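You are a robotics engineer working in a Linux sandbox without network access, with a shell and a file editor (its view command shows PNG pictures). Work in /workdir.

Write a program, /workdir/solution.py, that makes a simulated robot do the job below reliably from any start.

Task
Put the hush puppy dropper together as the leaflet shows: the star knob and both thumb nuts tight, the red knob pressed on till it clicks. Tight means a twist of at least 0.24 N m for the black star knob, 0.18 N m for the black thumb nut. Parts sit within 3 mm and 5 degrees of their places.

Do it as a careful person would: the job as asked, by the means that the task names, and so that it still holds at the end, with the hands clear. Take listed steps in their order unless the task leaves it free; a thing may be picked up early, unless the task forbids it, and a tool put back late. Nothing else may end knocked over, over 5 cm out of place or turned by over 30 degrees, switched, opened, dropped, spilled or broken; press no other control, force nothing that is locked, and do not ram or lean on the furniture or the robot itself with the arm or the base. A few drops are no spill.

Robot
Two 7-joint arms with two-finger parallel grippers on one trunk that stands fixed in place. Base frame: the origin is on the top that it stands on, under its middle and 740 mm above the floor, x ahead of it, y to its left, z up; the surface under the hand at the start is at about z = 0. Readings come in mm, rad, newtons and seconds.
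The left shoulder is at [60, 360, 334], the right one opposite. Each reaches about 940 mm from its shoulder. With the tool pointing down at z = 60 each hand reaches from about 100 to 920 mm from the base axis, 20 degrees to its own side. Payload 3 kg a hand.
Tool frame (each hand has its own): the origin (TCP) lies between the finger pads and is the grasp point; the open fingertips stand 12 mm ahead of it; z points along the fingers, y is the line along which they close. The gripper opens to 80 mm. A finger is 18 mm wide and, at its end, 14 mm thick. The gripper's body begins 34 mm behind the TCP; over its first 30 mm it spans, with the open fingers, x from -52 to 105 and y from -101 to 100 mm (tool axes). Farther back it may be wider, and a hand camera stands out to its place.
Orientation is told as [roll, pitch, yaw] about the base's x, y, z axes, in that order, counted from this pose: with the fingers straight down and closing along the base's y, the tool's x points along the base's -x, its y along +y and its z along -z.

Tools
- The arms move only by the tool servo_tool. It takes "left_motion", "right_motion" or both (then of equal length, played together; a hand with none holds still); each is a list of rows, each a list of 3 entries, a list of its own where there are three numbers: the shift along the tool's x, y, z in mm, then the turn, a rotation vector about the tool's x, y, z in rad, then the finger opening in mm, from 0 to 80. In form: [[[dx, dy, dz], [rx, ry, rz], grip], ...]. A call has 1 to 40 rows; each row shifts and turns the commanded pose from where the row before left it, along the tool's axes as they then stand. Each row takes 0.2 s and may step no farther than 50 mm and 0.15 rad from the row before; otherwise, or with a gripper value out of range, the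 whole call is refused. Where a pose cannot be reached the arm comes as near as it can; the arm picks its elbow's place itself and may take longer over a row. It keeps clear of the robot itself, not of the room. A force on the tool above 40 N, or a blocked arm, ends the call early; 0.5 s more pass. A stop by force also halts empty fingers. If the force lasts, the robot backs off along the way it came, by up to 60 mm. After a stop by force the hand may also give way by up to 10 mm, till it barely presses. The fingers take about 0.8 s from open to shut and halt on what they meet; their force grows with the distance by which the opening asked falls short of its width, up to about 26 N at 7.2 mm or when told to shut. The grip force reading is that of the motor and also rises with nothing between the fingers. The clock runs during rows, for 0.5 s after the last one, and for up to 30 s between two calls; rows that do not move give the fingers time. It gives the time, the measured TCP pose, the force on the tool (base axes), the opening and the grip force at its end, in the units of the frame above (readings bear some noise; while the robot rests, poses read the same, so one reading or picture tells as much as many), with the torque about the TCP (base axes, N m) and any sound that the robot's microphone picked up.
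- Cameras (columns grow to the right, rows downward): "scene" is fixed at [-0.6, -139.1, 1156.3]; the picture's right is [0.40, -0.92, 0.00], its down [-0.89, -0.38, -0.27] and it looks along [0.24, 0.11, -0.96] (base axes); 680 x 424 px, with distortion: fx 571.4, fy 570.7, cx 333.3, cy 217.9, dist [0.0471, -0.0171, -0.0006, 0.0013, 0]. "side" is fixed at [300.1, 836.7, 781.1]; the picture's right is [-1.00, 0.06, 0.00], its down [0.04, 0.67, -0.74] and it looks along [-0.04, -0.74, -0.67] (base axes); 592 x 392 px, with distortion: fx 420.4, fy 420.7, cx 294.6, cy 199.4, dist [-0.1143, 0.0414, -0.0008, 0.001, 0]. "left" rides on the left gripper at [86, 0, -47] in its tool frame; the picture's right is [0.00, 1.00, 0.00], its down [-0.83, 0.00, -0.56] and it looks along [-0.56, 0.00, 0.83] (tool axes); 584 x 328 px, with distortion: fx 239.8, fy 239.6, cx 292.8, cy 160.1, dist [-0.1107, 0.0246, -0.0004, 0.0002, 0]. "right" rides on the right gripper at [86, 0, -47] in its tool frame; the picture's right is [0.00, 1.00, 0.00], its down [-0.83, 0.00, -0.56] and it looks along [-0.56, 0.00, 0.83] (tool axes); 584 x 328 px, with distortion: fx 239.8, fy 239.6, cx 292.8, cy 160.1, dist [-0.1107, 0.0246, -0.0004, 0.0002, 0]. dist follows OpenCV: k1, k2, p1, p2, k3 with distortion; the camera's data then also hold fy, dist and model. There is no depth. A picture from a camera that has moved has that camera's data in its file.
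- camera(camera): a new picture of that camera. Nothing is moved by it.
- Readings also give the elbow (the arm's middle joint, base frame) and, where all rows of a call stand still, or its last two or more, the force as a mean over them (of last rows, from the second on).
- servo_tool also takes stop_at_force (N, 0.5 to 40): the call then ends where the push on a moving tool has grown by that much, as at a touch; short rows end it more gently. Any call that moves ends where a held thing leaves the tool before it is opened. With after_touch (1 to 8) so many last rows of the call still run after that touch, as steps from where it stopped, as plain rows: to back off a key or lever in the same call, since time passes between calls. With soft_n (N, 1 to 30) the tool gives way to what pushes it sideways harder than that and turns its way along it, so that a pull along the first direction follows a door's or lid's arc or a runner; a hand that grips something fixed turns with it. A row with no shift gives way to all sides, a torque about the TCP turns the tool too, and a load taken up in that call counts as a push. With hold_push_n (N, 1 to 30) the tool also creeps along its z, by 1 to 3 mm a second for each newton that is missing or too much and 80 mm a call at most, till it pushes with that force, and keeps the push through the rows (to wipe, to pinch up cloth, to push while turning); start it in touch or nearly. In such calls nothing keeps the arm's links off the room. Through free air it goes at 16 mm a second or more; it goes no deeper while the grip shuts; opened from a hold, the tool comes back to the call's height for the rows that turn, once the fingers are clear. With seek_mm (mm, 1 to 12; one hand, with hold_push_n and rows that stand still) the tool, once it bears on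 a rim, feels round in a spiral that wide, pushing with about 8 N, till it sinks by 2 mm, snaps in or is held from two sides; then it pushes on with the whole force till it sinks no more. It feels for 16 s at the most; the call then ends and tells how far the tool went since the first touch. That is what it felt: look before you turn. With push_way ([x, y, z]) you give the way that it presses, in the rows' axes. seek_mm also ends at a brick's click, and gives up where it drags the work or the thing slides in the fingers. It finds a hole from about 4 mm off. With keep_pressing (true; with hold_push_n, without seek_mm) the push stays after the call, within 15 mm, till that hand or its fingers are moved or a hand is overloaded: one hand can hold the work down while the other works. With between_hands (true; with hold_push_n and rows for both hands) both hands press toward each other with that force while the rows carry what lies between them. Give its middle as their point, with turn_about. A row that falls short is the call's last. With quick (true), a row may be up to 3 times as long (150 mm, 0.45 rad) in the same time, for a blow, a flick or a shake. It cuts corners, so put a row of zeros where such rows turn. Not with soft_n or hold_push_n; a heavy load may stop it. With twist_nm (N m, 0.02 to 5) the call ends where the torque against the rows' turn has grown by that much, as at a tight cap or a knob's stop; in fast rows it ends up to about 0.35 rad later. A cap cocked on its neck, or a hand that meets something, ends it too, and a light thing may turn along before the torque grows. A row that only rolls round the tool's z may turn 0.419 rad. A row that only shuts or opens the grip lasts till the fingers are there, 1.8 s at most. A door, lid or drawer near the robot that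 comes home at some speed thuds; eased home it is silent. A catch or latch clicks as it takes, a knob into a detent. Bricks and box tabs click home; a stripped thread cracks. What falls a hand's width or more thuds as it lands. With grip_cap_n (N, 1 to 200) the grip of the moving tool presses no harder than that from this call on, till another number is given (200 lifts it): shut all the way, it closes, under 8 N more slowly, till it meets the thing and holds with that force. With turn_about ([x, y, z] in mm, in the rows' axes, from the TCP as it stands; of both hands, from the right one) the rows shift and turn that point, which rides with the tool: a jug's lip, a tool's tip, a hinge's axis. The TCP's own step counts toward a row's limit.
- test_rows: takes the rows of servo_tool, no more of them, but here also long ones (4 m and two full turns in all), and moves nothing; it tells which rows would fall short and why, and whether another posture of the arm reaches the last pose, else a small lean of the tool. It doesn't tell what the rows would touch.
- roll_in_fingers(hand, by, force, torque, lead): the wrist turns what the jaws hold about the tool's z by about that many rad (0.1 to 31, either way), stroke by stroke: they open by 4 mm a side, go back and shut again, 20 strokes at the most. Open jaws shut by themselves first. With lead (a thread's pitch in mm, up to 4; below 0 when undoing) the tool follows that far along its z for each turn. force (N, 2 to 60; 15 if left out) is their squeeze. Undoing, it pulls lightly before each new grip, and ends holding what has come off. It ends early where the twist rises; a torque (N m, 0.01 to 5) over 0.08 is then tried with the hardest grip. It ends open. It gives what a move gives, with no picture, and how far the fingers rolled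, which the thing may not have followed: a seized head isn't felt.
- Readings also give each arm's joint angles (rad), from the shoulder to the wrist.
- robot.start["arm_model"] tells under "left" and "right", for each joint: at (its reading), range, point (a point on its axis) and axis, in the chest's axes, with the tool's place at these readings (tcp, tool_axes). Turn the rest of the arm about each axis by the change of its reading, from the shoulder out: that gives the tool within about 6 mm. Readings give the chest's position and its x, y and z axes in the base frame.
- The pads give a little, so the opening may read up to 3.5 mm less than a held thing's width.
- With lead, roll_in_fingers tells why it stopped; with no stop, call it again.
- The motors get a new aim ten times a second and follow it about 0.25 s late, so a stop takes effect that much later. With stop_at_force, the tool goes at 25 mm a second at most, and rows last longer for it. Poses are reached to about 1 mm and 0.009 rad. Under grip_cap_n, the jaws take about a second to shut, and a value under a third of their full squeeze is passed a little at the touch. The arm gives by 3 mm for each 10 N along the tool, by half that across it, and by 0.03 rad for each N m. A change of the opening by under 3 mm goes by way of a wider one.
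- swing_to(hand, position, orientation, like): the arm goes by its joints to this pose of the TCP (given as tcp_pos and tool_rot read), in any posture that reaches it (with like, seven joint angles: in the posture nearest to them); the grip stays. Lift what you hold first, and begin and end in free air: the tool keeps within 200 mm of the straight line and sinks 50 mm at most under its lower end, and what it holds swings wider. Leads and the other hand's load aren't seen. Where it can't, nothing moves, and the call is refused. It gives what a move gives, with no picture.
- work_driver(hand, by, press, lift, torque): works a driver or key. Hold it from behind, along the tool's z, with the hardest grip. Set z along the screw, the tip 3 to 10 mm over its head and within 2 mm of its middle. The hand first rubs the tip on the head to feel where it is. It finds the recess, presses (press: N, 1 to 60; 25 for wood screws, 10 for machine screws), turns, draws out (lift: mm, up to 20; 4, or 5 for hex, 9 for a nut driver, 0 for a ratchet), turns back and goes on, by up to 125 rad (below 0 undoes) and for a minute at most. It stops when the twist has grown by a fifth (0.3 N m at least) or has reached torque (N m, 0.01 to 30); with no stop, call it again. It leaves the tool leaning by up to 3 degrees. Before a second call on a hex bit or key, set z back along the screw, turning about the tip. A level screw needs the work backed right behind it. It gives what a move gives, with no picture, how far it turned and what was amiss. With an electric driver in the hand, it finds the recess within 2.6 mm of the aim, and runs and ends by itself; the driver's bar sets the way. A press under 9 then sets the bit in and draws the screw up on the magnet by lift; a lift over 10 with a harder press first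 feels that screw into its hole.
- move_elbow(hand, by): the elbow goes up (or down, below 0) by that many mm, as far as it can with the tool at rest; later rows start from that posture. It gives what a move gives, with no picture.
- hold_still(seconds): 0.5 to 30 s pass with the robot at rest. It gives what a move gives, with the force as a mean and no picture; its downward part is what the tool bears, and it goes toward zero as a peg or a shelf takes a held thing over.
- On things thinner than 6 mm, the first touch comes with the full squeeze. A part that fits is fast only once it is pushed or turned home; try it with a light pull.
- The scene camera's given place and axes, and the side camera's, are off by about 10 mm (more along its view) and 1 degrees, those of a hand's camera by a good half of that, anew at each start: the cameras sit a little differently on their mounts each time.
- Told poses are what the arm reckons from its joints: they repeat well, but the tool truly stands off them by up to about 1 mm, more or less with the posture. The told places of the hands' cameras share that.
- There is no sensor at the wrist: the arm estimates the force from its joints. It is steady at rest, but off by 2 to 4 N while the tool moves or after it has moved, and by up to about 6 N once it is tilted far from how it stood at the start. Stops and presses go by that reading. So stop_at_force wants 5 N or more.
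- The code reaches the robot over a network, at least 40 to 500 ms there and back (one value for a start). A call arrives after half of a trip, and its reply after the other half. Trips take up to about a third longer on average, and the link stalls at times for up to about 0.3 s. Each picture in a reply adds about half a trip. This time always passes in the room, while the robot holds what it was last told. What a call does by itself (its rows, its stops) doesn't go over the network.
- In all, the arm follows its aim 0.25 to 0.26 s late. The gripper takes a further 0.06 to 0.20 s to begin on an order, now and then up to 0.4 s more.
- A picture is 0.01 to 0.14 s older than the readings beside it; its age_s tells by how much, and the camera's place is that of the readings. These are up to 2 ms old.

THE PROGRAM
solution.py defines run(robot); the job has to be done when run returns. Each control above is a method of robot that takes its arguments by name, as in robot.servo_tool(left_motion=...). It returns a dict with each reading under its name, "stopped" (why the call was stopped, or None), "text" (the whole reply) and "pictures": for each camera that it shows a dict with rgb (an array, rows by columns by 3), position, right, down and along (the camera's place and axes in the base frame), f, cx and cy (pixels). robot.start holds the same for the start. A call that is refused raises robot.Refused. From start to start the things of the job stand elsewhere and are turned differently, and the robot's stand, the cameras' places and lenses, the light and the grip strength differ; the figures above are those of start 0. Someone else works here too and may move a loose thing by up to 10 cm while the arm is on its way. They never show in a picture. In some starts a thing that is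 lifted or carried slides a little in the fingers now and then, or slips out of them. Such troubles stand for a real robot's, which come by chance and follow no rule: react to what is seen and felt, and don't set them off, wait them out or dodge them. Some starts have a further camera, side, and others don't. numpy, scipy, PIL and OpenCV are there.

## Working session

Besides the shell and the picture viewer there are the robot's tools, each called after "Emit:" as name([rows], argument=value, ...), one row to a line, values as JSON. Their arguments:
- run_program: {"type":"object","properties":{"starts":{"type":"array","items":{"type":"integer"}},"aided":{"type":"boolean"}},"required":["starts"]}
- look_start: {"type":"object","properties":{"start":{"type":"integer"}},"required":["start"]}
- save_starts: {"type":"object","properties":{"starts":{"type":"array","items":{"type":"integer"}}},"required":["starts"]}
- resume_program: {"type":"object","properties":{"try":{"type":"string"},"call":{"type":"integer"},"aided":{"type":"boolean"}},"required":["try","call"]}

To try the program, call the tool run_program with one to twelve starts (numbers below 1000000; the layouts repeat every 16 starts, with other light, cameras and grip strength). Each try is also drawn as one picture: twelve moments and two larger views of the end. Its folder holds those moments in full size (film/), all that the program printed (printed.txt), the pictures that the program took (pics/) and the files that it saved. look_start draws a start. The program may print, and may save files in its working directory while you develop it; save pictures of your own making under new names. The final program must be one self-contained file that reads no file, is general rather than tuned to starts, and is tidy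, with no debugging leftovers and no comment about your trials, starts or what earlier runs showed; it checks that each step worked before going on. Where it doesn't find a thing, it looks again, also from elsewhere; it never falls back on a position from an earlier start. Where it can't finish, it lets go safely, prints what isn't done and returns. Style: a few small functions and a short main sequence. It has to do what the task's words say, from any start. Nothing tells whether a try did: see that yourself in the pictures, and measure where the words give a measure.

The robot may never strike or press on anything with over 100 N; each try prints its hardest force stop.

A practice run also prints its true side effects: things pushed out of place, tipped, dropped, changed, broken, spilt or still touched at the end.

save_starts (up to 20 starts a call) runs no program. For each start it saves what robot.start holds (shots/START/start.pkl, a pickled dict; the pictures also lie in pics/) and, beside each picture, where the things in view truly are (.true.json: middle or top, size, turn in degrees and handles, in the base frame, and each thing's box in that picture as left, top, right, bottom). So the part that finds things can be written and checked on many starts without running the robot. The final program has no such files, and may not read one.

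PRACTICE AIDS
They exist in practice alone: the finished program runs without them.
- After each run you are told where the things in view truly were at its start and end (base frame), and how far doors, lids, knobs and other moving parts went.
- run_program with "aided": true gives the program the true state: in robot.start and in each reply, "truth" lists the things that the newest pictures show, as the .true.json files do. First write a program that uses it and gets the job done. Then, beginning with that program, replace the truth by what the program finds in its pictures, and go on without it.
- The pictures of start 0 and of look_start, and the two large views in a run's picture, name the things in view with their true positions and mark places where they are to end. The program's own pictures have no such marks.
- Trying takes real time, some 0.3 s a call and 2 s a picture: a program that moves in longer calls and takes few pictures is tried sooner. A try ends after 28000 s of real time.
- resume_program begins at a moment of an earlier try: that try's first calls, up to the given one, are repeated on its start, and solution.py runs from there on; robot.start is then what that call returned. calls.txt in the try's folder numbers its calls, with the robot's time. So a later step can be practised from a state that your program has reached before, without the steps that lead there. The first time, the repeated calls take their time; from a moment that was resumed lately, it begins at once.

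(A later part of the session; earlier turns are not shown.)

View /workdir/v/sc0.png

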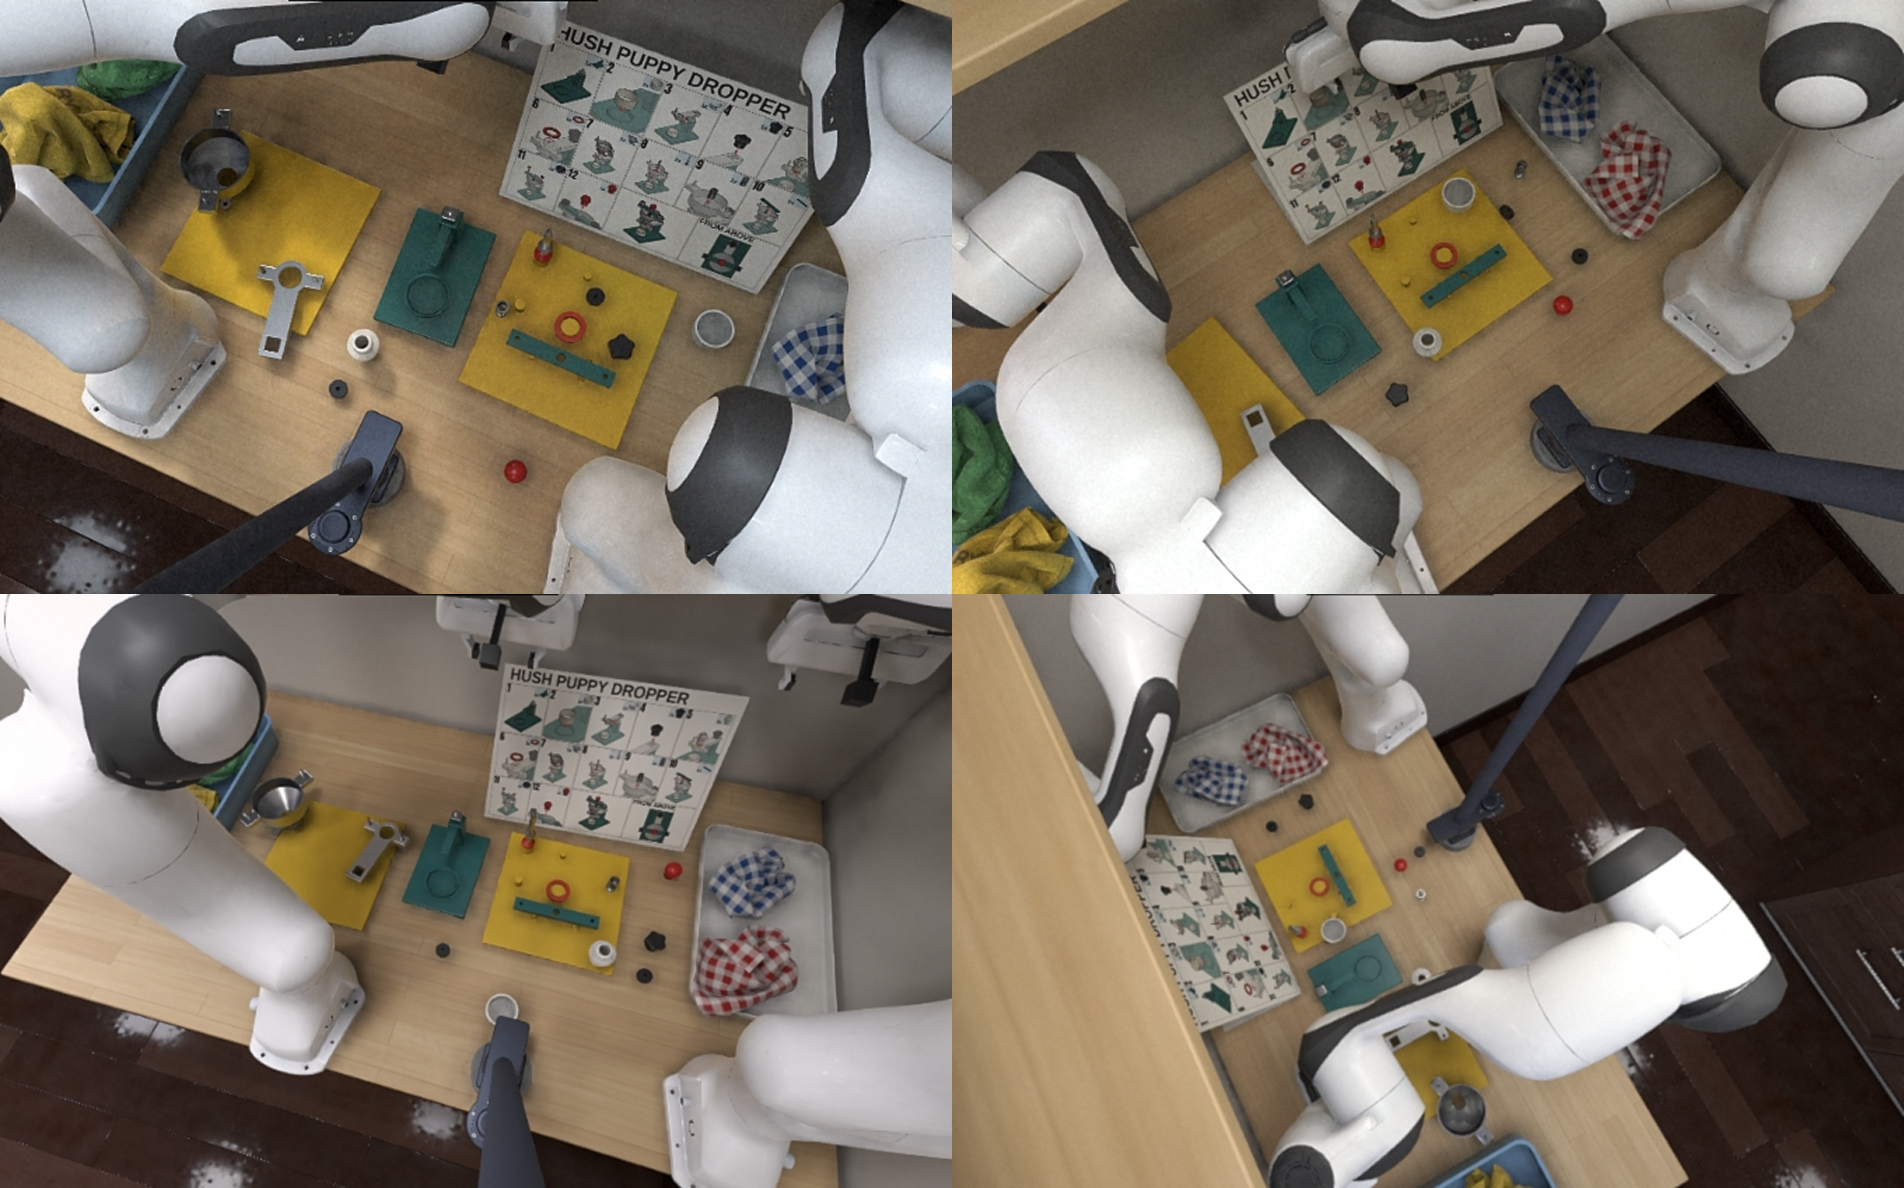

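View /workdir/v/sc1.png

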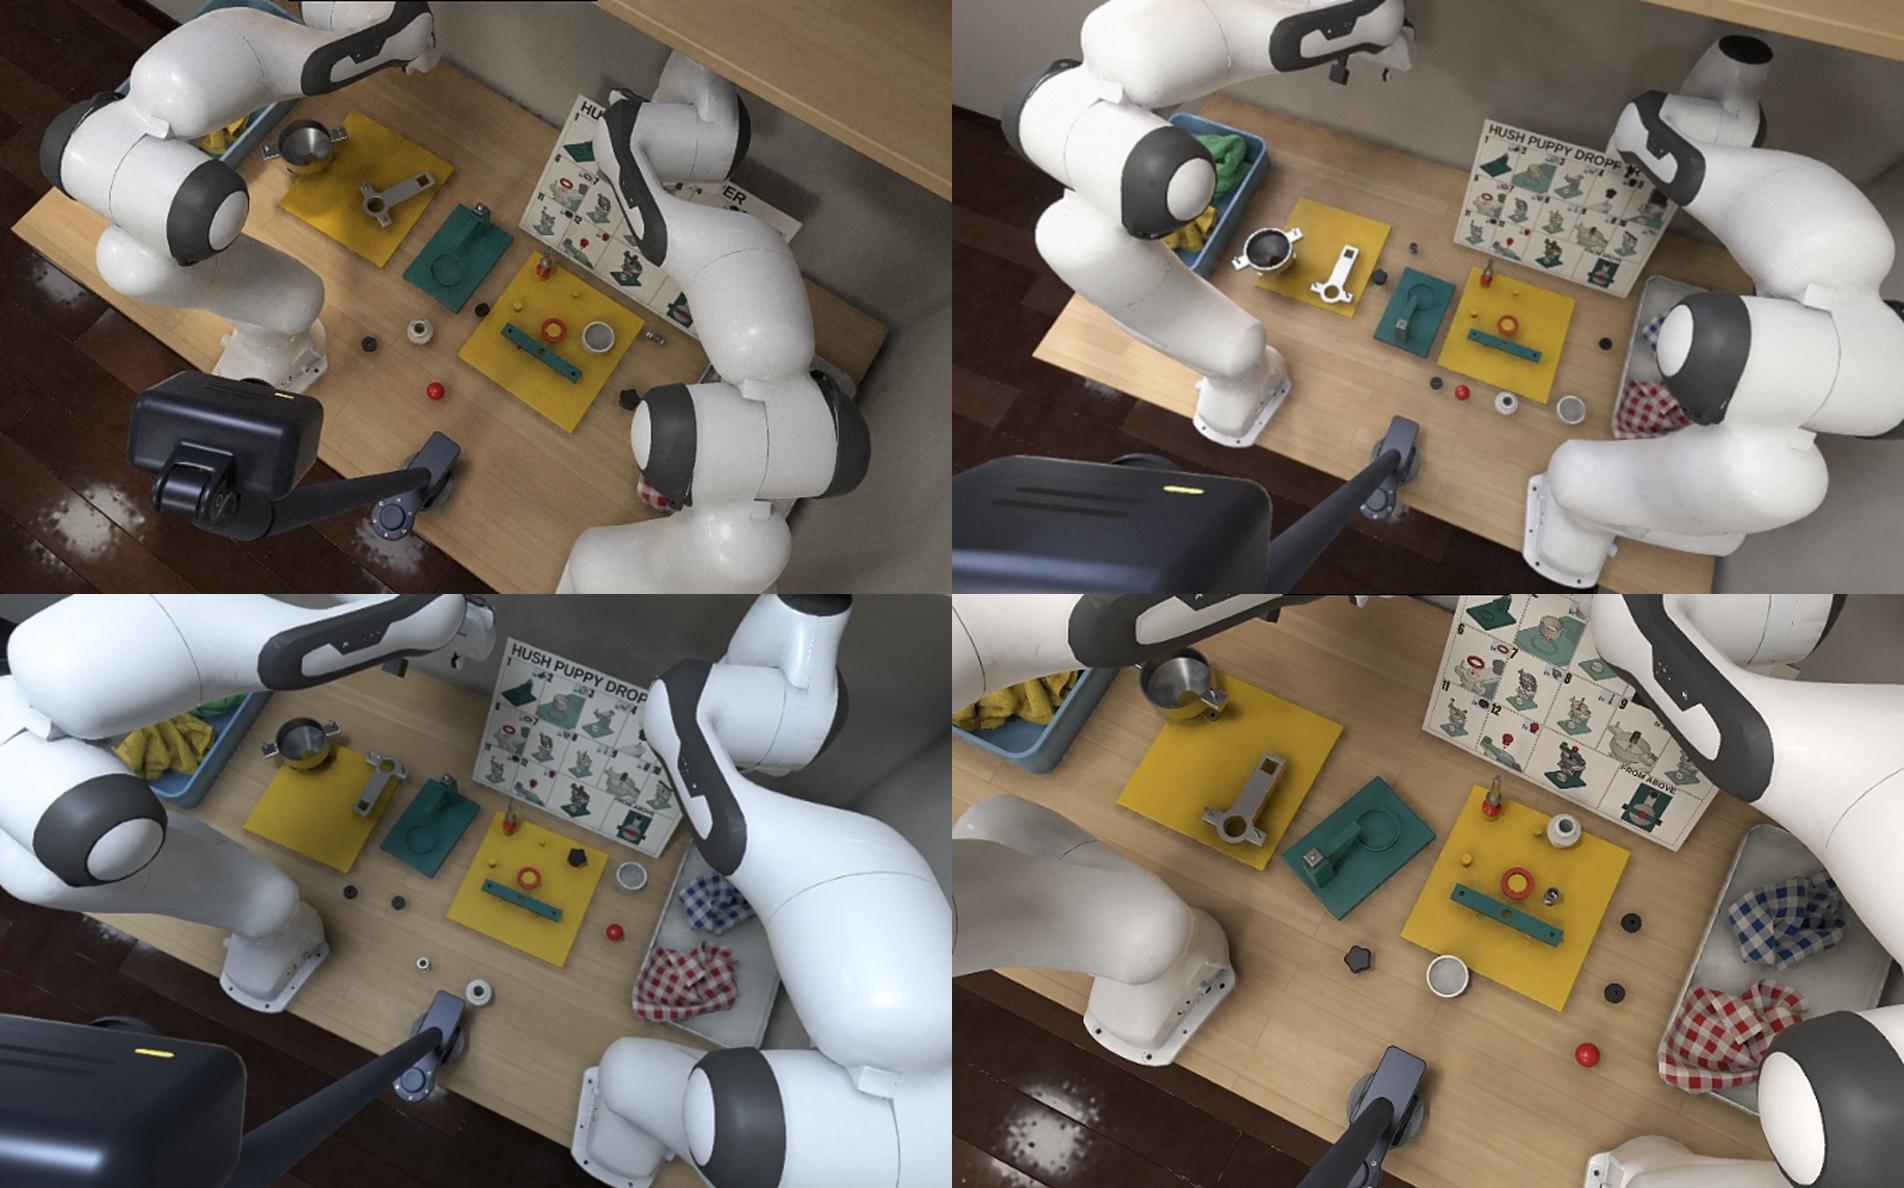

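View /workdir/v/sc2.png

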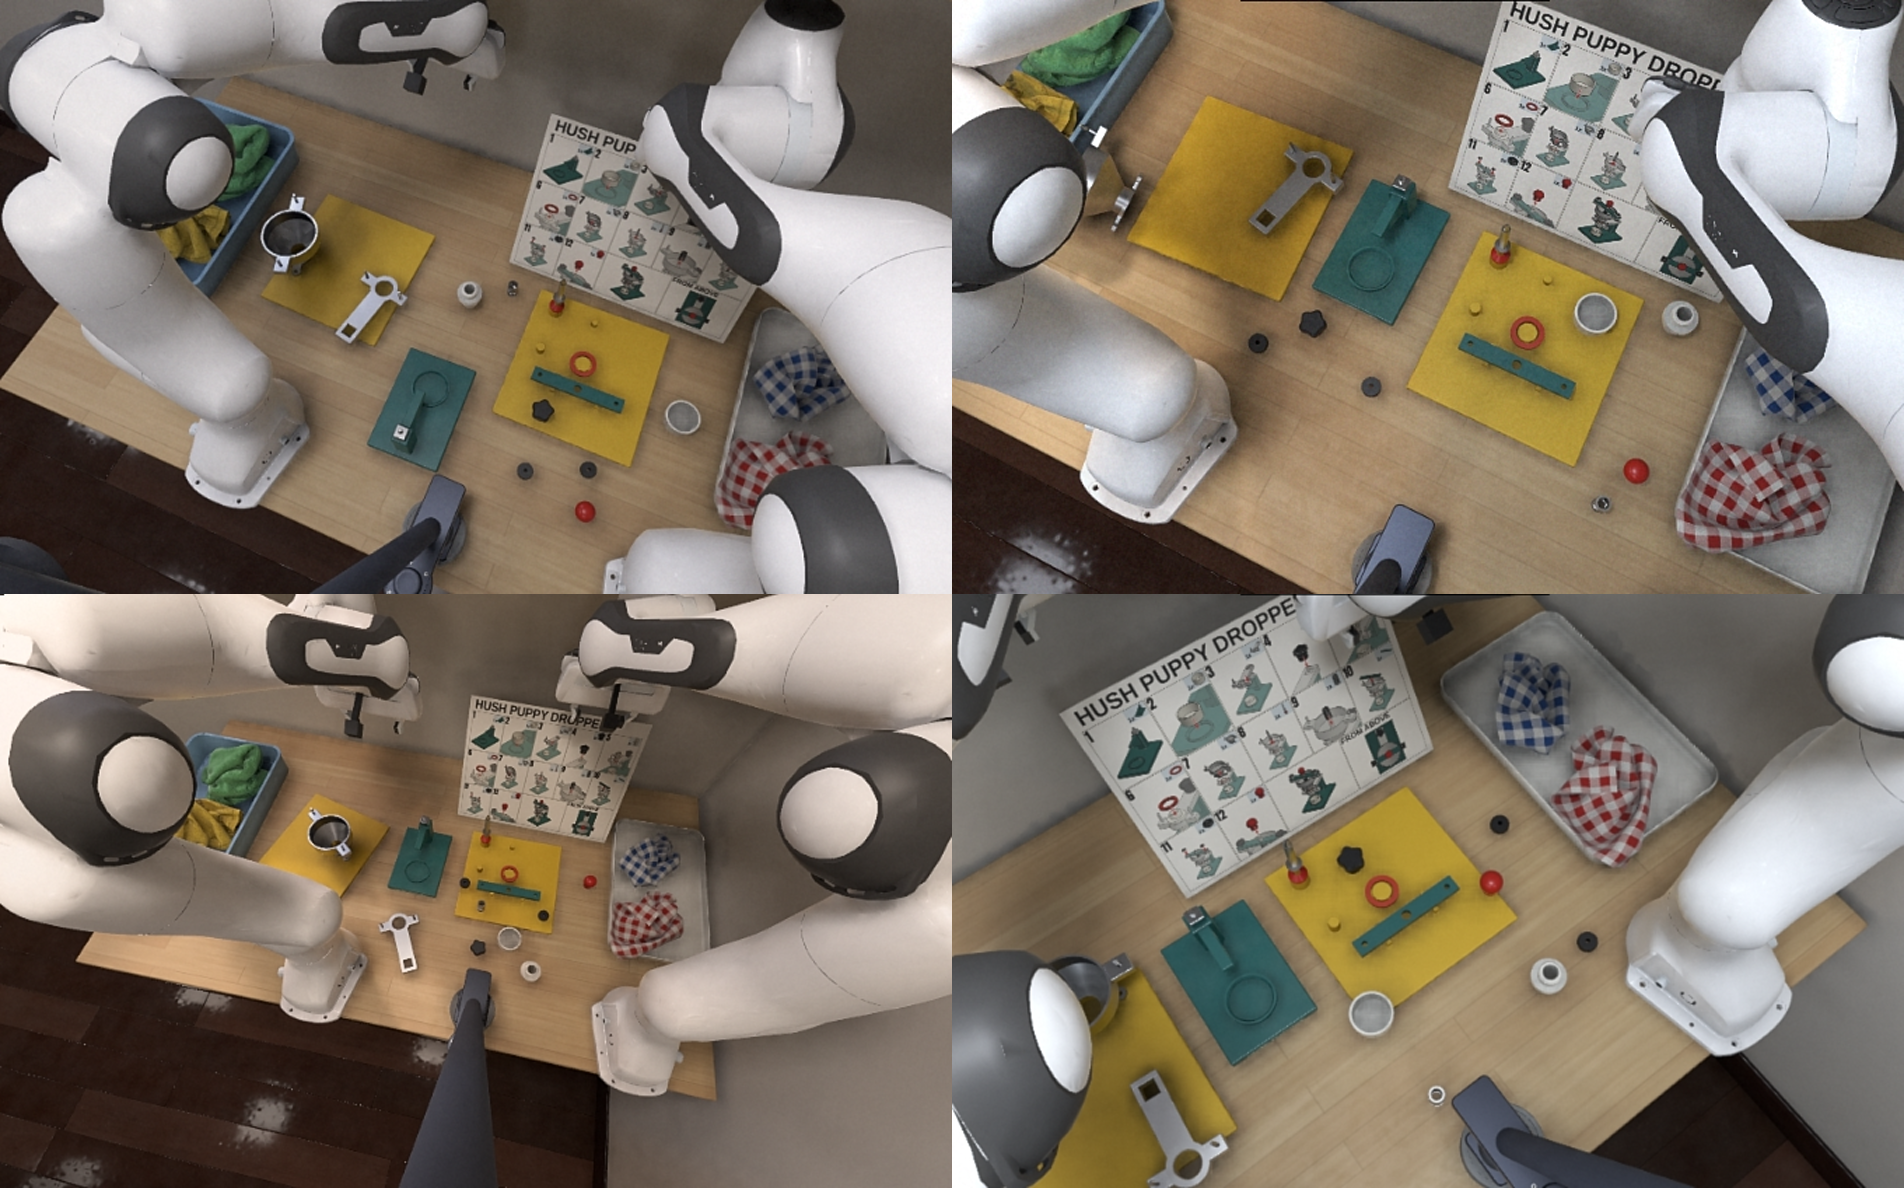

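View /workdir/v/sc3.png

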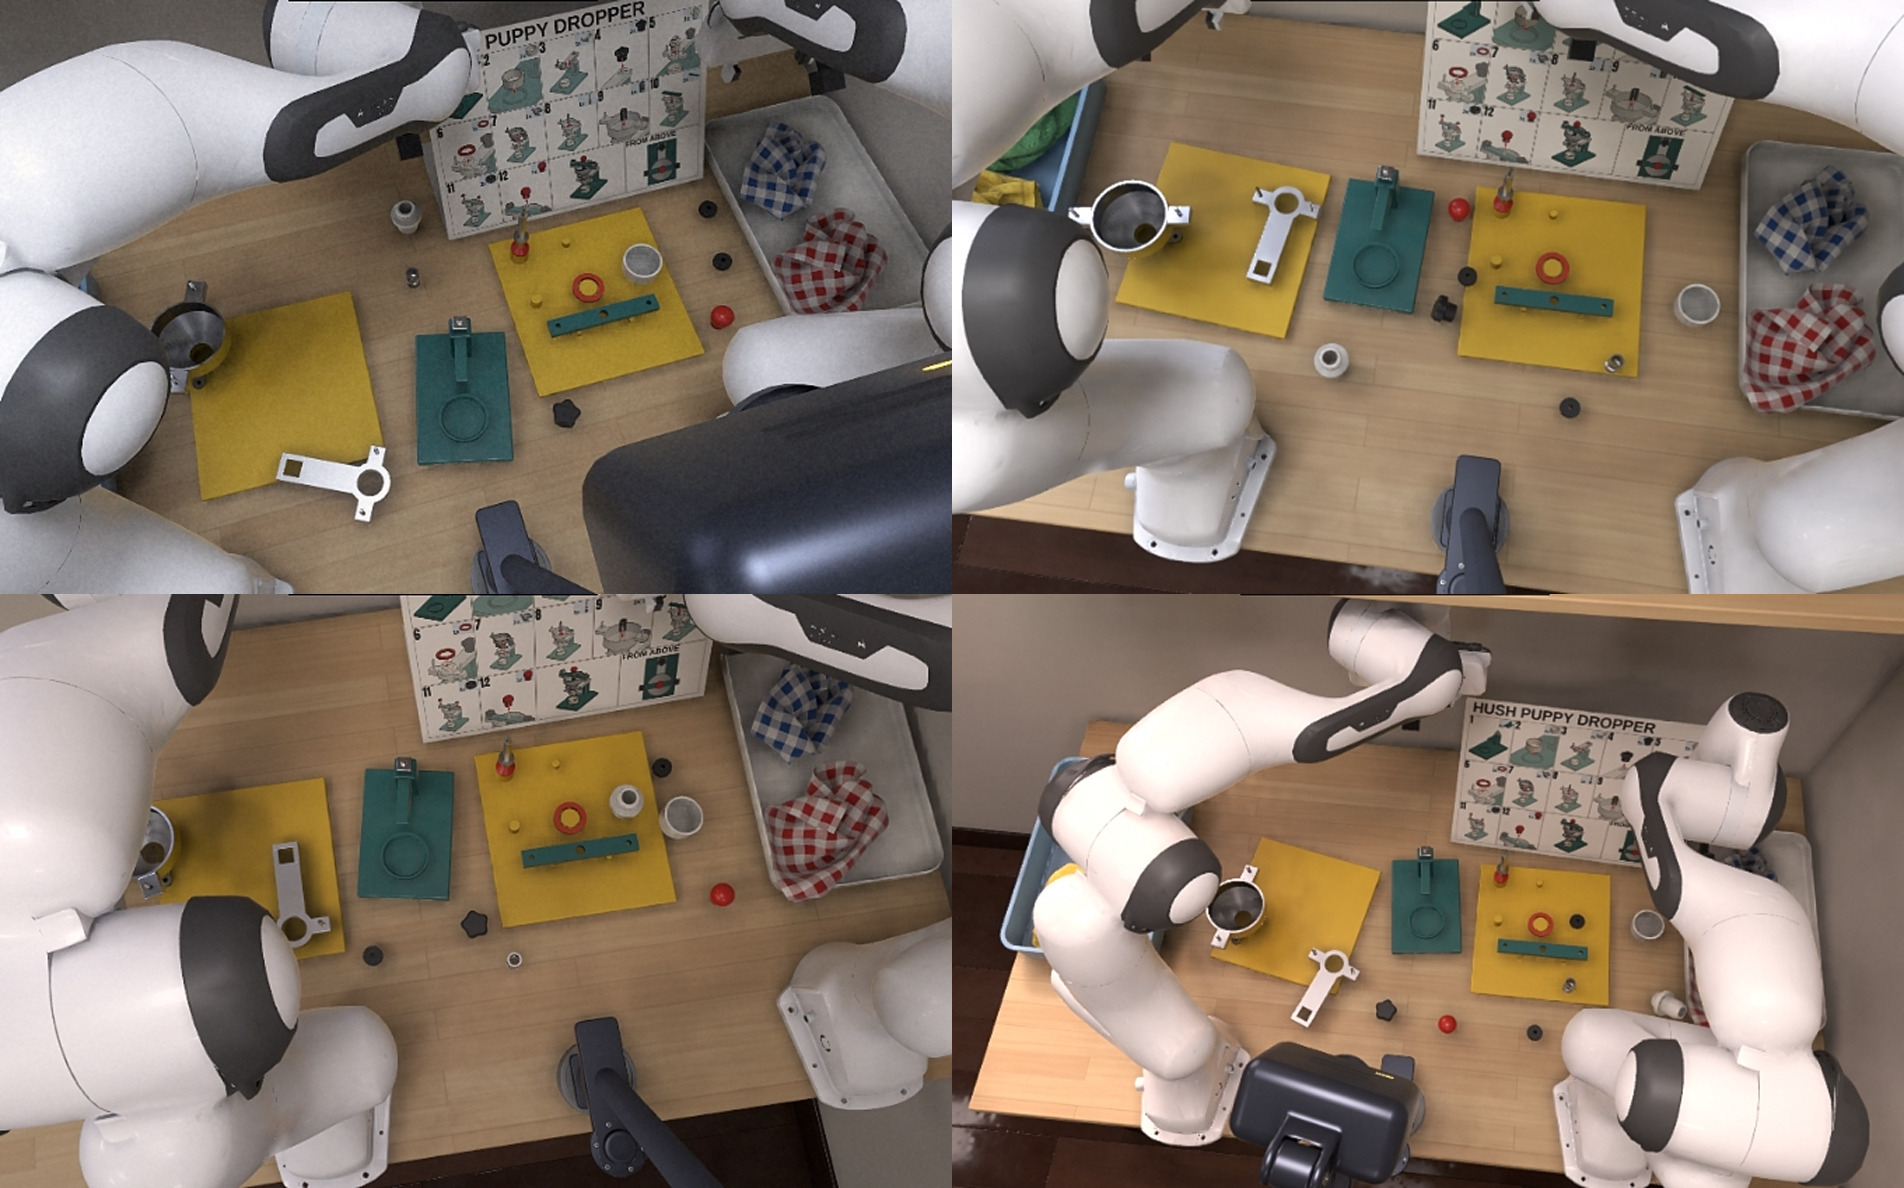

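```bash
cd /workdir; cat > tab.py <<'E'
import json,glob,sys,pickle
from collections import defaultdict
D=defaultdict(list)
for i in map(int,sys.argv[1:]):
    seen=set()
    for f in glob.glob(f'shots/{i}/pics/*.true.json'):
        for t in json.load(open(f))['things']:
            k=(t['name'],tuple(t.get('centre',[])))
            if k in seen: continue
            seen.add(k)
            D[t['name']].append((i,t))
for n,l in D.items():
    if 'napkin' in n or 'towel' in n or 'cloth' in n: continue
    print(n)
    for i,t in l: print('  ',i,*[[int(x) for x in t[k]] if isinstance(t[k],list) else int(t[k]) for k in ('centre','size','yaw','tilt','foot_top_z') if k in t],{k:v for k,v in t.items() if k not in('name','centre','size','yaw','tilt','foot_top_z','box')} or '')
E
python3 tab.py $(seq 0 15)
```

```text
dropper stand
   0 [303, 36, 59] [130, 190, 117] -86 0 [0, 117] 
   1 [380, 215, 59] [130, 190, 117] -90 0 [0, 117] 
   2 [353, 197, 59] [130, 190, 117] -92 0 [0, 117] 
   3 [380, 200, 59] [130, 190, 117] -90 0 [0, 117] 
   4 [380, 200, 59] [130, 190, 117] -90 0 [0, 117] 
   5 [322, 78, 59] [130, 190, 117] 88 0 [0, 117] 
   6 [384, 200, 59] [130, 190, 117] -98 0 [0, 117] 
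   7 [314, 201, 59] [130, 190, 117] 68 0 [0, 117] 
   8 [180, 103, 59] [130, 190, 117] 91 0 [0, 117] 
   9 [386, 209, 59] [130, 190, 117] -91 0 [0, 117] 
   10 [354, 209, 59] [130, 190, 117] -91 0 [0, 117] 
   11 [374, 145, 59] [130, 190, 117] -91 0 [0, 117] 
   12 [250, -7, 59] [130, 190, 117] -103 0 [0, 117] 
   13 [368, 169, 59] [130, 190, 117] -93 0 [0, 117] 
   14 [375, 204, 59] [130, 190, 117] -101 0 [0, 117] 
   15 [380, -13, 59] [130, 190, 117] -83 0 [0, 117] 
white drip cup
   0 [392, -374, 13] [57, 57, 26] 107 0 [0, 26] 
   1 [435, -115, 21] [57, 57, 26] -90 0 [8, 34] 
   2 [100, 21, 13] [57, 57, 26] -44 0 [0, 26] 
   3 [375, 83, 21] [57, 57, 26] -26 0 [8, 34] 
   4 [392, -104, 21] [57, 57, 26] 13 0 [8, 34] 
   5 [224, -307, 13] [57, 57, 26] -92 0 [0, 26] 
   6 [446, -213, 13] [57, 57, 26] -92 0 [0, 26] 
   7 [196, 2, 17] [57, 57, 26] -2 10 [-1, 35] 
   8 [331, -314, 13] [57, 57, 26] 112 0 [0, 26] 
   9 [422, -103, 21] [57, 57, 26] -178 0 [8, 34] 
   10 [182, -57, 13] [57, 57, 26] 88 0 [0, 26] 
   11 [226, 32, 21] [57, 57, 26] 167 0 [8, 34] 
   12 [374, -318, 21] [57, 57, 26] -89 0 [8, 34] 
   13 [330, -283, 13] [57, 57, 26] -173 0 [0, 26] 
   14 [336, -185, 17] [57, 57, 26] 73 9 [-2, 36] 
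   15 [377, -426, 13] [57, 57, 26] -28 0 [0, 26] 
hopper arm
   0 [162, 221, 30] [100, 150, 44] 103 0 [8, 52] 
   1 [254, 387, 30] [100, 150, 44] -98 0 [8, 52] 
   2 [350, 353, 30] [100, 150, 44] 77 0 [8, 52] 
   3 [309, 375, 30] [100, 150, 44] -90 0 [8, 52] 
   4 [417, 371, 30] [100, 150, 44] -114 0 [8, 52] 
   5 [342, 274, 30] [100, 150, 44] -89 0 [8, 52] 
   6 [421, 345, 30] [100, 150, 44] 89 0 [8, 52] 
   7 [309, 375, 30] [100, 150, 44] -90 0 [8, 52] 
   8 [312, 275, 30] [100, 150, 44] 78 0 [8, 52] 
   9 [408, 368, 30] [100, 150, 44] 77 0 [8, 52] 
   10 [125, 196, 22] [100, 150, 44] 118 0 [0, 44] 
   11 [259, 311, 30] [100, 150, 44] -94 0 [8, 52] 
   12 [184, 187, 29] [100, 150, 44] -26 5 [-1, 58] 
   13 [362, 319, 30] [100, 150, 44] 81 0 [8, 52] 
   14 [309, 375, 30] [100, 150, 44] -90 0 [8, 52] 
   15 [199, 159, 30] [100, 150, 44] 68 0 [8, 52] 
white nozzle
   0 [158, 84, 28] [46, 46, 56] -17 0 [0, 56] 
   1 [247, 86, 36] [46, 46, 56] 138 0 [8, 64] 
   2 [242, -128, 36] [46, 46, 56] 171 0 [8, 64] 
   3 [245, 279, 28] [46, 46, 56] 164 0 [0, 56] 
   4 [211, 165, 28] [46, 46, 56] 144 0 [0, 56] 
   5 [186, -175, 28] [46, 46, 56] 173 0 [0, 56] 
   6 [106, -34, 28] [46, 46, 56] -103 0 [0, 56] 
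   7 [451, -58, 36] [46, 46, 56] 31 0 [8, 64] 
   8 [405, 107, 28] [46, 46, 56] -22 0 [0, 56] 
   9 [463, -208, 28] [46, 46, 56] 65 0 [0, 56] 
   10 [110, -115, 28] [46, 46, 56] -179 0 [0, 56] 
   11 [128, -179, 28] [46, 46, 56] 107 0 [0, 56] 
   12 [546, 1, 28] [46, 46, 56] -95 0 [0, 56] 
   13 [184, 207, 28] [46, 46, 56] -149 0 [0, 56] 
   14 [364, -107, 36] [46, 46, 56] -178 0 [8, 64] 
   15 [226, -460, 27] [46, 46, 56] 135 125 [-11, 65] 
red sealing ring
   0 [310, -180, 19] [47, 47, 5] -90 0 [16, 21] 
   1 [360, -30, 19] [47, 47, 5] -90 0 [16, 21] 
   2 [360, -30, 19] [47, 47, 5] -90 0 [16, 21] 
   3 [360, -30, 19] [47, 47, 5] -90 0 [16, 21] 
   4 [360, -30, 19] [47, 47, 5] -90 0 [16, 21] 
   5 [360, -130, 19] [47, 47, 5] -90 0 [16, 21] 
   6 [360, -30, 19] [47, 47, 5] -90 0 [16, 21] 
   7 [360, -30, 19] [47, 47, 5] -90 0 [16, 21] 
   8 [360, -130, 19] [47, 47, 5] -90 0 [16, 21] 
   9 [360, -30, 19] [47, 47, 5] -90 0 [16, 21] 
   10 [360, -30, 19] [47, 47, 5] -90 0 [16, 21] 
   11 [360, -80, 19] [47, 47, 5] -90 0 [16, 21] 
   12 [360, -230, 19] [47, 47, 5] -90 0 [16, 21] 
   13 [360, -80, 19] [47, 47, 5] -90 0 [16, 21] 
   14 [360, -30, 19] [47, 47, 5] -90 0 [16, 21] 
   15 [360, -230, 19] [47, 47, 5] -90 0 [16, 21] 
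batter hopper
   0 [314, 395, 60] [164, 104, 103] -160 0 [8, 111] 
   1 [284, 622, 45] [164, 104, 103] -5 62 [-38, 128] 
   2 [380, 556, 60] [164, 104, 103] -27 0 [8, 111] 
   3 [299, 557, 60] [164, 104, 103] -74 0 [8, 111] 
   4 [375, 556, 60] [164, 104, 103] 143 0 [8, 111] 
   5 [319, 428, 60] [164, 104, 103] 142 0 [8, 111] 
   6 [421, 506, 60] [164, 104, 103] -43 0 [8, 111] 
   7 [408, 538, 60] [164, 104, 103] -93 0 [8, 111] 
   8 [371, 456, 60] [164, 104, 103] -163 0 [8, 111] 
   9 [283, 618, 46] [164, 104, 103] 179 62 [-40, 131] 
   10 [346, 438, 60] [164, 104, 103] 52 0 [8, 111] 
   11 [453, 319, 60] [164, 104, 103] 87 0 [8, 111] 
   12 [408, 335, 60] [164, 104, 103] 164 0 [8, 111] 
   13 [337, 503, 60] [164, 104, 103] -82 0 [8, 111] 
   14 [397, 558, 60] [164, 104, 103] 14 0 [8, 111] 
   15 [315, 324, 60] [164, 104, 103] -12 0 [8, 111] 
valve plunger
   0 [395, -100, 72] [28, 28, 128] -90 0 [8, 136] 
   1 [445, 50, 72] [28, 28, 128] -90 0 [8, 136] 
   2 [445, 50, 72] [28, 28, 128] -90 0 [8, 136] 
   3 [445, 50, 72] [28, 28, 128] -90 0 [8, 136] 
   4 [445, 50, 72] [28, 28, 128] -90 0 [8, 136] 
   5 [445, -50, 72] [28, 28, 128] -90 0 [8, 136] 
   6 [445, 50, 72] [28, 28, 128] -90 0 [8, 136] 
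   7 [445, 50, 72] [28, 28, 128] -90 0 [8, 136] 
   8 [445, -50, 72] [28, 28, 128] -90 0 [8, 136] 
   9 [445, 50, 72] [28, 28, 128] -90 0 [8, 136] 
   10 [445, 50, 72] [28, 28, 128] -90 0 [8, 136] 
   11 [445, 0, 72] [28, 28, 128] -90 0 [8, 136] 
   12 [445, -150, 72] [28, 28, 128] -90 0 [8, 136] 
   13 [445, 0, 72] [28, 28, 128] -90 0 [8, 136] 
   14 [445, 50, 72] [28, 28, 128] -90 0 [8, 136] 
   15 [445, -150, 72] [28, 28, 128] -90 0 [8, 136] 
valve spring
   0 [293, -77, 24] [20, 20, 32] 102 0 [8, 41] 
   1 [414, -236, 16] [20, 20, 32] -62 0 [0, 33] 
   2 [399, -130, 24] [20, 20, 32] -115 0 [8, 41] 
   3 [152, 103, 16] [20, 20, 32] -72 0 [0, 33] 
   4 [461, -188, 9] [20, 20, 32] 3 90 [-4, 22] 
   5 [467, 138, 16] [20, 20, 32] -47 0 [0, 33] 
   6 [114, 85, 16] [20, 20, 32] -24 0 [0, 33] 
   7 [361, -81, 24] [20, 20, 32] -164 0 [8, 41] 
   8 [455, 40, 16] [20, 20, 32] 115 0 [0, 33] 
   9 [190, -207, 16] [20, 20, 32] 86 0 [0, 33] 
   10 [252, 26, 24] [20, 20, 32] 113 0 [8, 41] 
   11 [95, 27, 16] [20, 20, 32] 0 0 [0, 33] 
   12 [449, 16, 16] [20, 20, 32] 109 0 [0, 33] 
   13 [231, -173, 24] [20, 20, 32] 177 0 [8, 41] 
   14 [170, 82, 16] [20, 20, 32] 98 0 [0, 33] 
   15 [246, -285, 24] [20, 20, 32] 89 0 [8, 41] 
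teal bridge
   0 [260, -185, 21] [164, 24, 10] -90 0 [16, 26] 
   1 [310, -35, 21] [164, 24, 10] -90 0 [16, 26] 
   2 [310, -35, 21] [164, 24, 10] -90 0 [16, 26] 
   3 [310, -35, 21] [164, 24, 10] -90 0 [16, 26] 
   4 [310, -35, 21] [164, 24, 10] -90 0 [16, 26] 
   5 [310, -135, 21] [164, 24, 10] -90 0 [16, 26] 
   6 [310, -35, 21] [164, 24, 10] -90 0 [16, 26] 
   7 [310, -35, 21] [164, 24, 10] -90 0 [16, 26] 
   8 [310, -135, 21] [164, 24, 10] -90 0 [16, 26] 
   9 [310, -35, 21] [164, 24, 10] -90 0 [16, 26] 
   10 [310, -35, 21] [164, 24, 10] -90 0 [16, 26] 
   11 [310, -85, 21] [164, 24, 10] -90 0 [16, 26] 
   12 [310, -235, 21] [164, 24, 10] -90 0 [16, 26] 
   13 [310, -85, 21] [164, 24, 10] -90 0 [16, 26] 
   14 [310, -35, 21] [164, 24, 10] -90 0 [16, 26] 
   15 [310, -235, 21] [164, 24, 10] -90 0 [16, 26] 
black star knob
   0 [309, -259, 22] [36, 36, 28] -107 0 [8, 36] 
   1 [210, 171, 14] [36, 36, 28] 152 0 [0, 28] 
   2 [302, -224, 14] [36, 36, 28] -174 0 [0, 28] 
   3 [293, -239, 14] [36, 36, 28] 77 0 [0, 28] 
   4 [329, -210, 14] [36, 36, 28] -47 0 [0, 28] 
   5 [369, 185, 14] [36, 36, 28] -108 0 [0, 28] 
   6 [437, -101, 22] [36, 36, 28] -141 0 [8, 36] 
   7 [163, 124, 14] [36, 36, 28] -154 0 [0, 28] 
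   8 [249, -92, 22] [36, 36, 28] 20 0 [8, 36] 
   9 [243, 245, 14] [36, 36, 28] -128 0 [0, 28] 
   10 [145, 13, 14] [36, 36, 28] 49 0 [0, 28] 
   11 [421, -72, 22] [36, 36, 28] 10 0 [8, 36] 
   12 [184, -135, 14] [36, 36, 28] -12 0 [0, 28] 
   13 [279, 65, 16] [36, 36, 28] -54 75 [-9, 41] 
   14 [228, 127, 14] [36, 36, 28] -118 0 [0, 28] 
   15 [168, 37, 14] [36, 36, 28] 153 0 [0, 28] 
black thumb nut
   0 [88, 94, 7] [28, 28, 14] -156 0 [0, 14] 
   0 [369, -197, 15] [28, 28, 14] 98 0 [8, 22] 
   1 [226, -220, 7] [28, 28, 14] -117 0 [0, 14] 
   1 [364, -167, 11] [28, 28, 14] -16 47 [-7, 29] 
   2 [184, 156, 7] [28, 28, 14] 52 0 [0, 14] 
   2 [234, -214, 7] [28, 28, 14] -111 0 [0, 14] 
   3 [397, -224, 7] [28, 28, 14] 72 0 [0, 14] 
   3 [103, 4, 7] [28, 28, 14] 36 0 [0, 14] 
   4 [143, 232, 7] [28, 28, 14] -73 0 [0, 14] 
   4 [318, 100, 10] [28, 28, 14] -124 33 [-6, 26] 
   5 [397, -345, 7] [28, 28, 14] -18 0 [0, 14] 
   5 [181, -24, 7] [28, 28, 14] 150 0 [0, 14] 
   6 [188, 285, 7] [28, 28, 14] 119 0 [0, 14] 
   6 [207, 187, 7] [28, 28, 14] -58 0 [0, 14] 
   7 [379, -198, 7] [28, 28, 14] -120 0 [0, 14] 
   7 [276, -214, 7] [28, 28, 14] -29 0 [0, 14] 
   8 [147, -100, 7] [28, 28, 14] 115 0 [0, 14] 
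   8 [189, -196, 7] [28, 28, 14] 176 0 [0, 14] 
   9 [187, 303, 7] [28, 28, 14] -90 0 [0, 14] 
   9 [200, 132, 7] [28, 28, 14] -154 0 [0, 14] 
   10 [310, 80, 15] [28, 28, 14] -105 0 [8, 22] 
   10 [261, -132, 15] [28, 28, 14] 26 0 [8, 22] 
   11 [346, -278, 7] [28, 28, 14] -175 0 [0, 14] 
   11 [137, -261, 7] [28, 28, 14] 137 0 [0, 14] 
   12 [352, -441, 7] [28, 28, 14] 132 0 [0, 14] 
   12 [444, -457, 7] [28, 28, 14] 18 0 [0, 14] 
   13 [333, 38, 15] [28, 28, 14] -15 0 [8, 22] 
   13 [166, -120, 7] [28, 28, 14] 109 0 [0, 14] 
   14 [208, 274, 7] [28, 28, 14] -146 0 [0, 14] 
   14 [417, -176, 7] [28, 28, 14] 41 0 [0, 14] 
   15 [157, -230, 7] [28, 28, 14] 34 0 [0, 14] 
   15 [373, -297, 15] [28, 28, 14] 24 0 [8, 22] 
red lift knob
   0 [84, -188, 19] [33, 33, 37] -142 0 [0, 37] 
   1 [173, -137, 19] [33, 33, 37] -164 0 [0, 37] 
   2 [462, -241, 19] [33, 33, 37] 105 0 [0, 37] 
   3 [162, 15, 19] [33, 33, 37] -66 0 [0, 37] 
   4 [140, 79, 19] [33, 33, 37] -49 0 [0, 37] 
   5 [178, -83, 19] [33, 33, 37] 42 0 [0, 37] 
   6 [324, -223, 19] [33, 33, 37] -111 0 [0, 37] 
   7 [180, -211, 19] [33, 33, 37] 152 0 [0, 37] 
   8 [122, -210, 19] [33, 33, 37] -40 0 [0, 37] 
   9 [248, -231, 19] [33, 33, 37] 109 0 [0, 37] 
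   10 [378, -238, 19] [33, 33, 37] 24 0 [0, 37] 
   11 [277, -205, 27] [33, 33, 37] 96 0 [8, 45] 
   12 [262, -398, 19] [33, 33, 37] -110 0 [0, 37] 
   13 [432, 61, 19] [33, 33, 37] -62 0 [0, 37] 
   14 [218, -218, 19] [33, 33, 37] 152 0 [0, 37] 
   15 [153, -74, 19] [33, 33, 37] -178 0 [0, 37] 
dropper leaflet
   0 [567, -206, 133] [420, 193, 265] -89 0 [0, 265] 
   1 [609, -62, 133] [420, 193, 265] -91 0 [0, 265] 
   2 [609, -48, 133] [420, 193, 265] -87 0 [0, 265] 
   3 [601, -35, 133] [420, 193, 265] -91 0 [0, 265] 
   4 [600, -65, 133] [420, 193, 265] -90 0 [0, 265] 
   5 [620, -154, 133] [420, 193, 265] -90 0 [0, 265] 
   6 [613, -43, 133] [420, 193, 265] -92 0 [0, 265] 
   7 [613, -13, 133] [420, 193, 265] -93 0 [0, 265] 
   8 [601, -144, 133] [420, 193, 265] -92 0 [0, 265] 
   9 [616, -44, 133] [420, 193, 265] -90 0 [0, 265] 
   10 [618, -66, 133] [420, 193, 265] -91 0 [0, 265] 
   11 [608, -72, 133] [420, 193, 265] -92 0 [0, 265] 
   12 [600, -265, 133] [420, 193, 265] -90 0 [0, 265] 
   13 [614, -77, 133] [420, 193, 265] -91 0 [0, 265] 
   14 [611, -47, 133] [420, 193, 265] -89 0 [0, 265] 
   15 [606, -262, 133] [420, 193, 265] -93 0 [0, 265] 
white linen tray
   0 [350, -562, 13] [390, 235, 25] 0 0 [0, 25] 
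   2 [400, -412, 13] [390, 235, 25] 0 0 [0, 25] 
yellow parts board
   1 [357, 452, 4] [250, 260, 8] -82 0 [0, 8] 
   3 [350, 435, 4] [250, 260, 8] -90 0 [0, 8] 
   4 [401, 437, 4] [250, 260, 8] -87 0 [0, 8] 
   7 [350, 435, 4] [250, 260, 8] -90 0 [0, 8] 
   8 [387, 355, 4] [250, 260, 8] -92 0 [0, 8] 
   10 [352, 477, 4] [250, 260, 8] -105 0 [0, 8] 
   13 [354, 393, 4] [250, 260, 8] -95 0 [0, 8] 
yellow peg board
   1 [350, -35, 14] [250, 260, 28] -90 0 [0, 28] 
   4 [350, -35, 14] [250, 260, 28] -90 0 [0, 28] 
   5 [350, -135, 14] [250, 260, 28] -90 0 [0, 28] 
   6 [350, -35, 14] [250, 260, 28] -90 0 [0, 28] 
   7 [350, -35, 14] [250, 260, 28] -90 0 [0, 28] 
   8 [350, -135, 14] [250, 260, 28] -90 0 [0, 28] 
   9 [350, -35, 14] [250, 260, 28] -90 0 [0, 28] 
   11 [350, -85, 14] [250, 260, 28] -90 0 [0, 28] 
   13 [350, -85, 14] [250, 260, 28] -90 0 [0, 28] 
   14 [350, -35, 14] [250, 260, 28] -90 0 [0, 28] 
   15 [350, -235, 14] [250, 260, 28] -90 0 [0, 28] 
```

Emit:
save_starts(starts=[16,17,20,25,29,31,33,1001,1005,1007,50001,50004])

```text
shots/16: start.pkl, pics/000_scene.true.json, pics/000_right.true.json, pics/000_left.true.json, pics/000_side.true.json
shots/17: start.pkl, pics/000_scene.true.json, pics/000_right.true.json, pics/000_left.true.json, pics/000_side.true.json
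shots/20: start.pkl, pics/000_scene.true.json, pics/000_right.true.json, pics/000_left.true.json, pics/000_side.true.json
shots/25: start.pkl, pics/000_scene.true.json, pics/000_right.true.json, pics/000_left.true.json, pics/000_side.true.json
shots/29: start.pkl, pics/000_scene.true.json, pics/000_right.true.json, pics/000_left.true.json, pics/000_side.true.json
shots/31: start.pkl, pics/000_scene.true.json, pics/000_right.true.json, pics/000_left.true.json, pics/000_side.true.json
shots/33: start.pkl, pics/000_scene.true.json, pics/000_right.true.json, pics/000_left.true.json, pics/000_side.true.json
shots/1001: start.pkl, pics/000_scene.true.json, pics/000_right.true.json, pics/000_left.true.json, pics/000_side.true.json
shots/1005: start.pkl, pics/000_scene.true.json, pics/000_right.true.json, pics/000_left.true.json, pics/000_side.true.json
shots/1007: start.pkl, pics/000_scene.true.json, pics/000_right.true.json, pics/000_left.true.json, pics/000_side.true.json
shots/50001: start.pkl, pics/000_scene.true.json, pics/000_right.true.json, pics/000_left.true.json, pics/000_side.true.json
shots/50004: start.pkl, pics/000_scene.true.json, pics/000_right.true.json, pics/000_left.true.json, pics/000_side.true.json
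```

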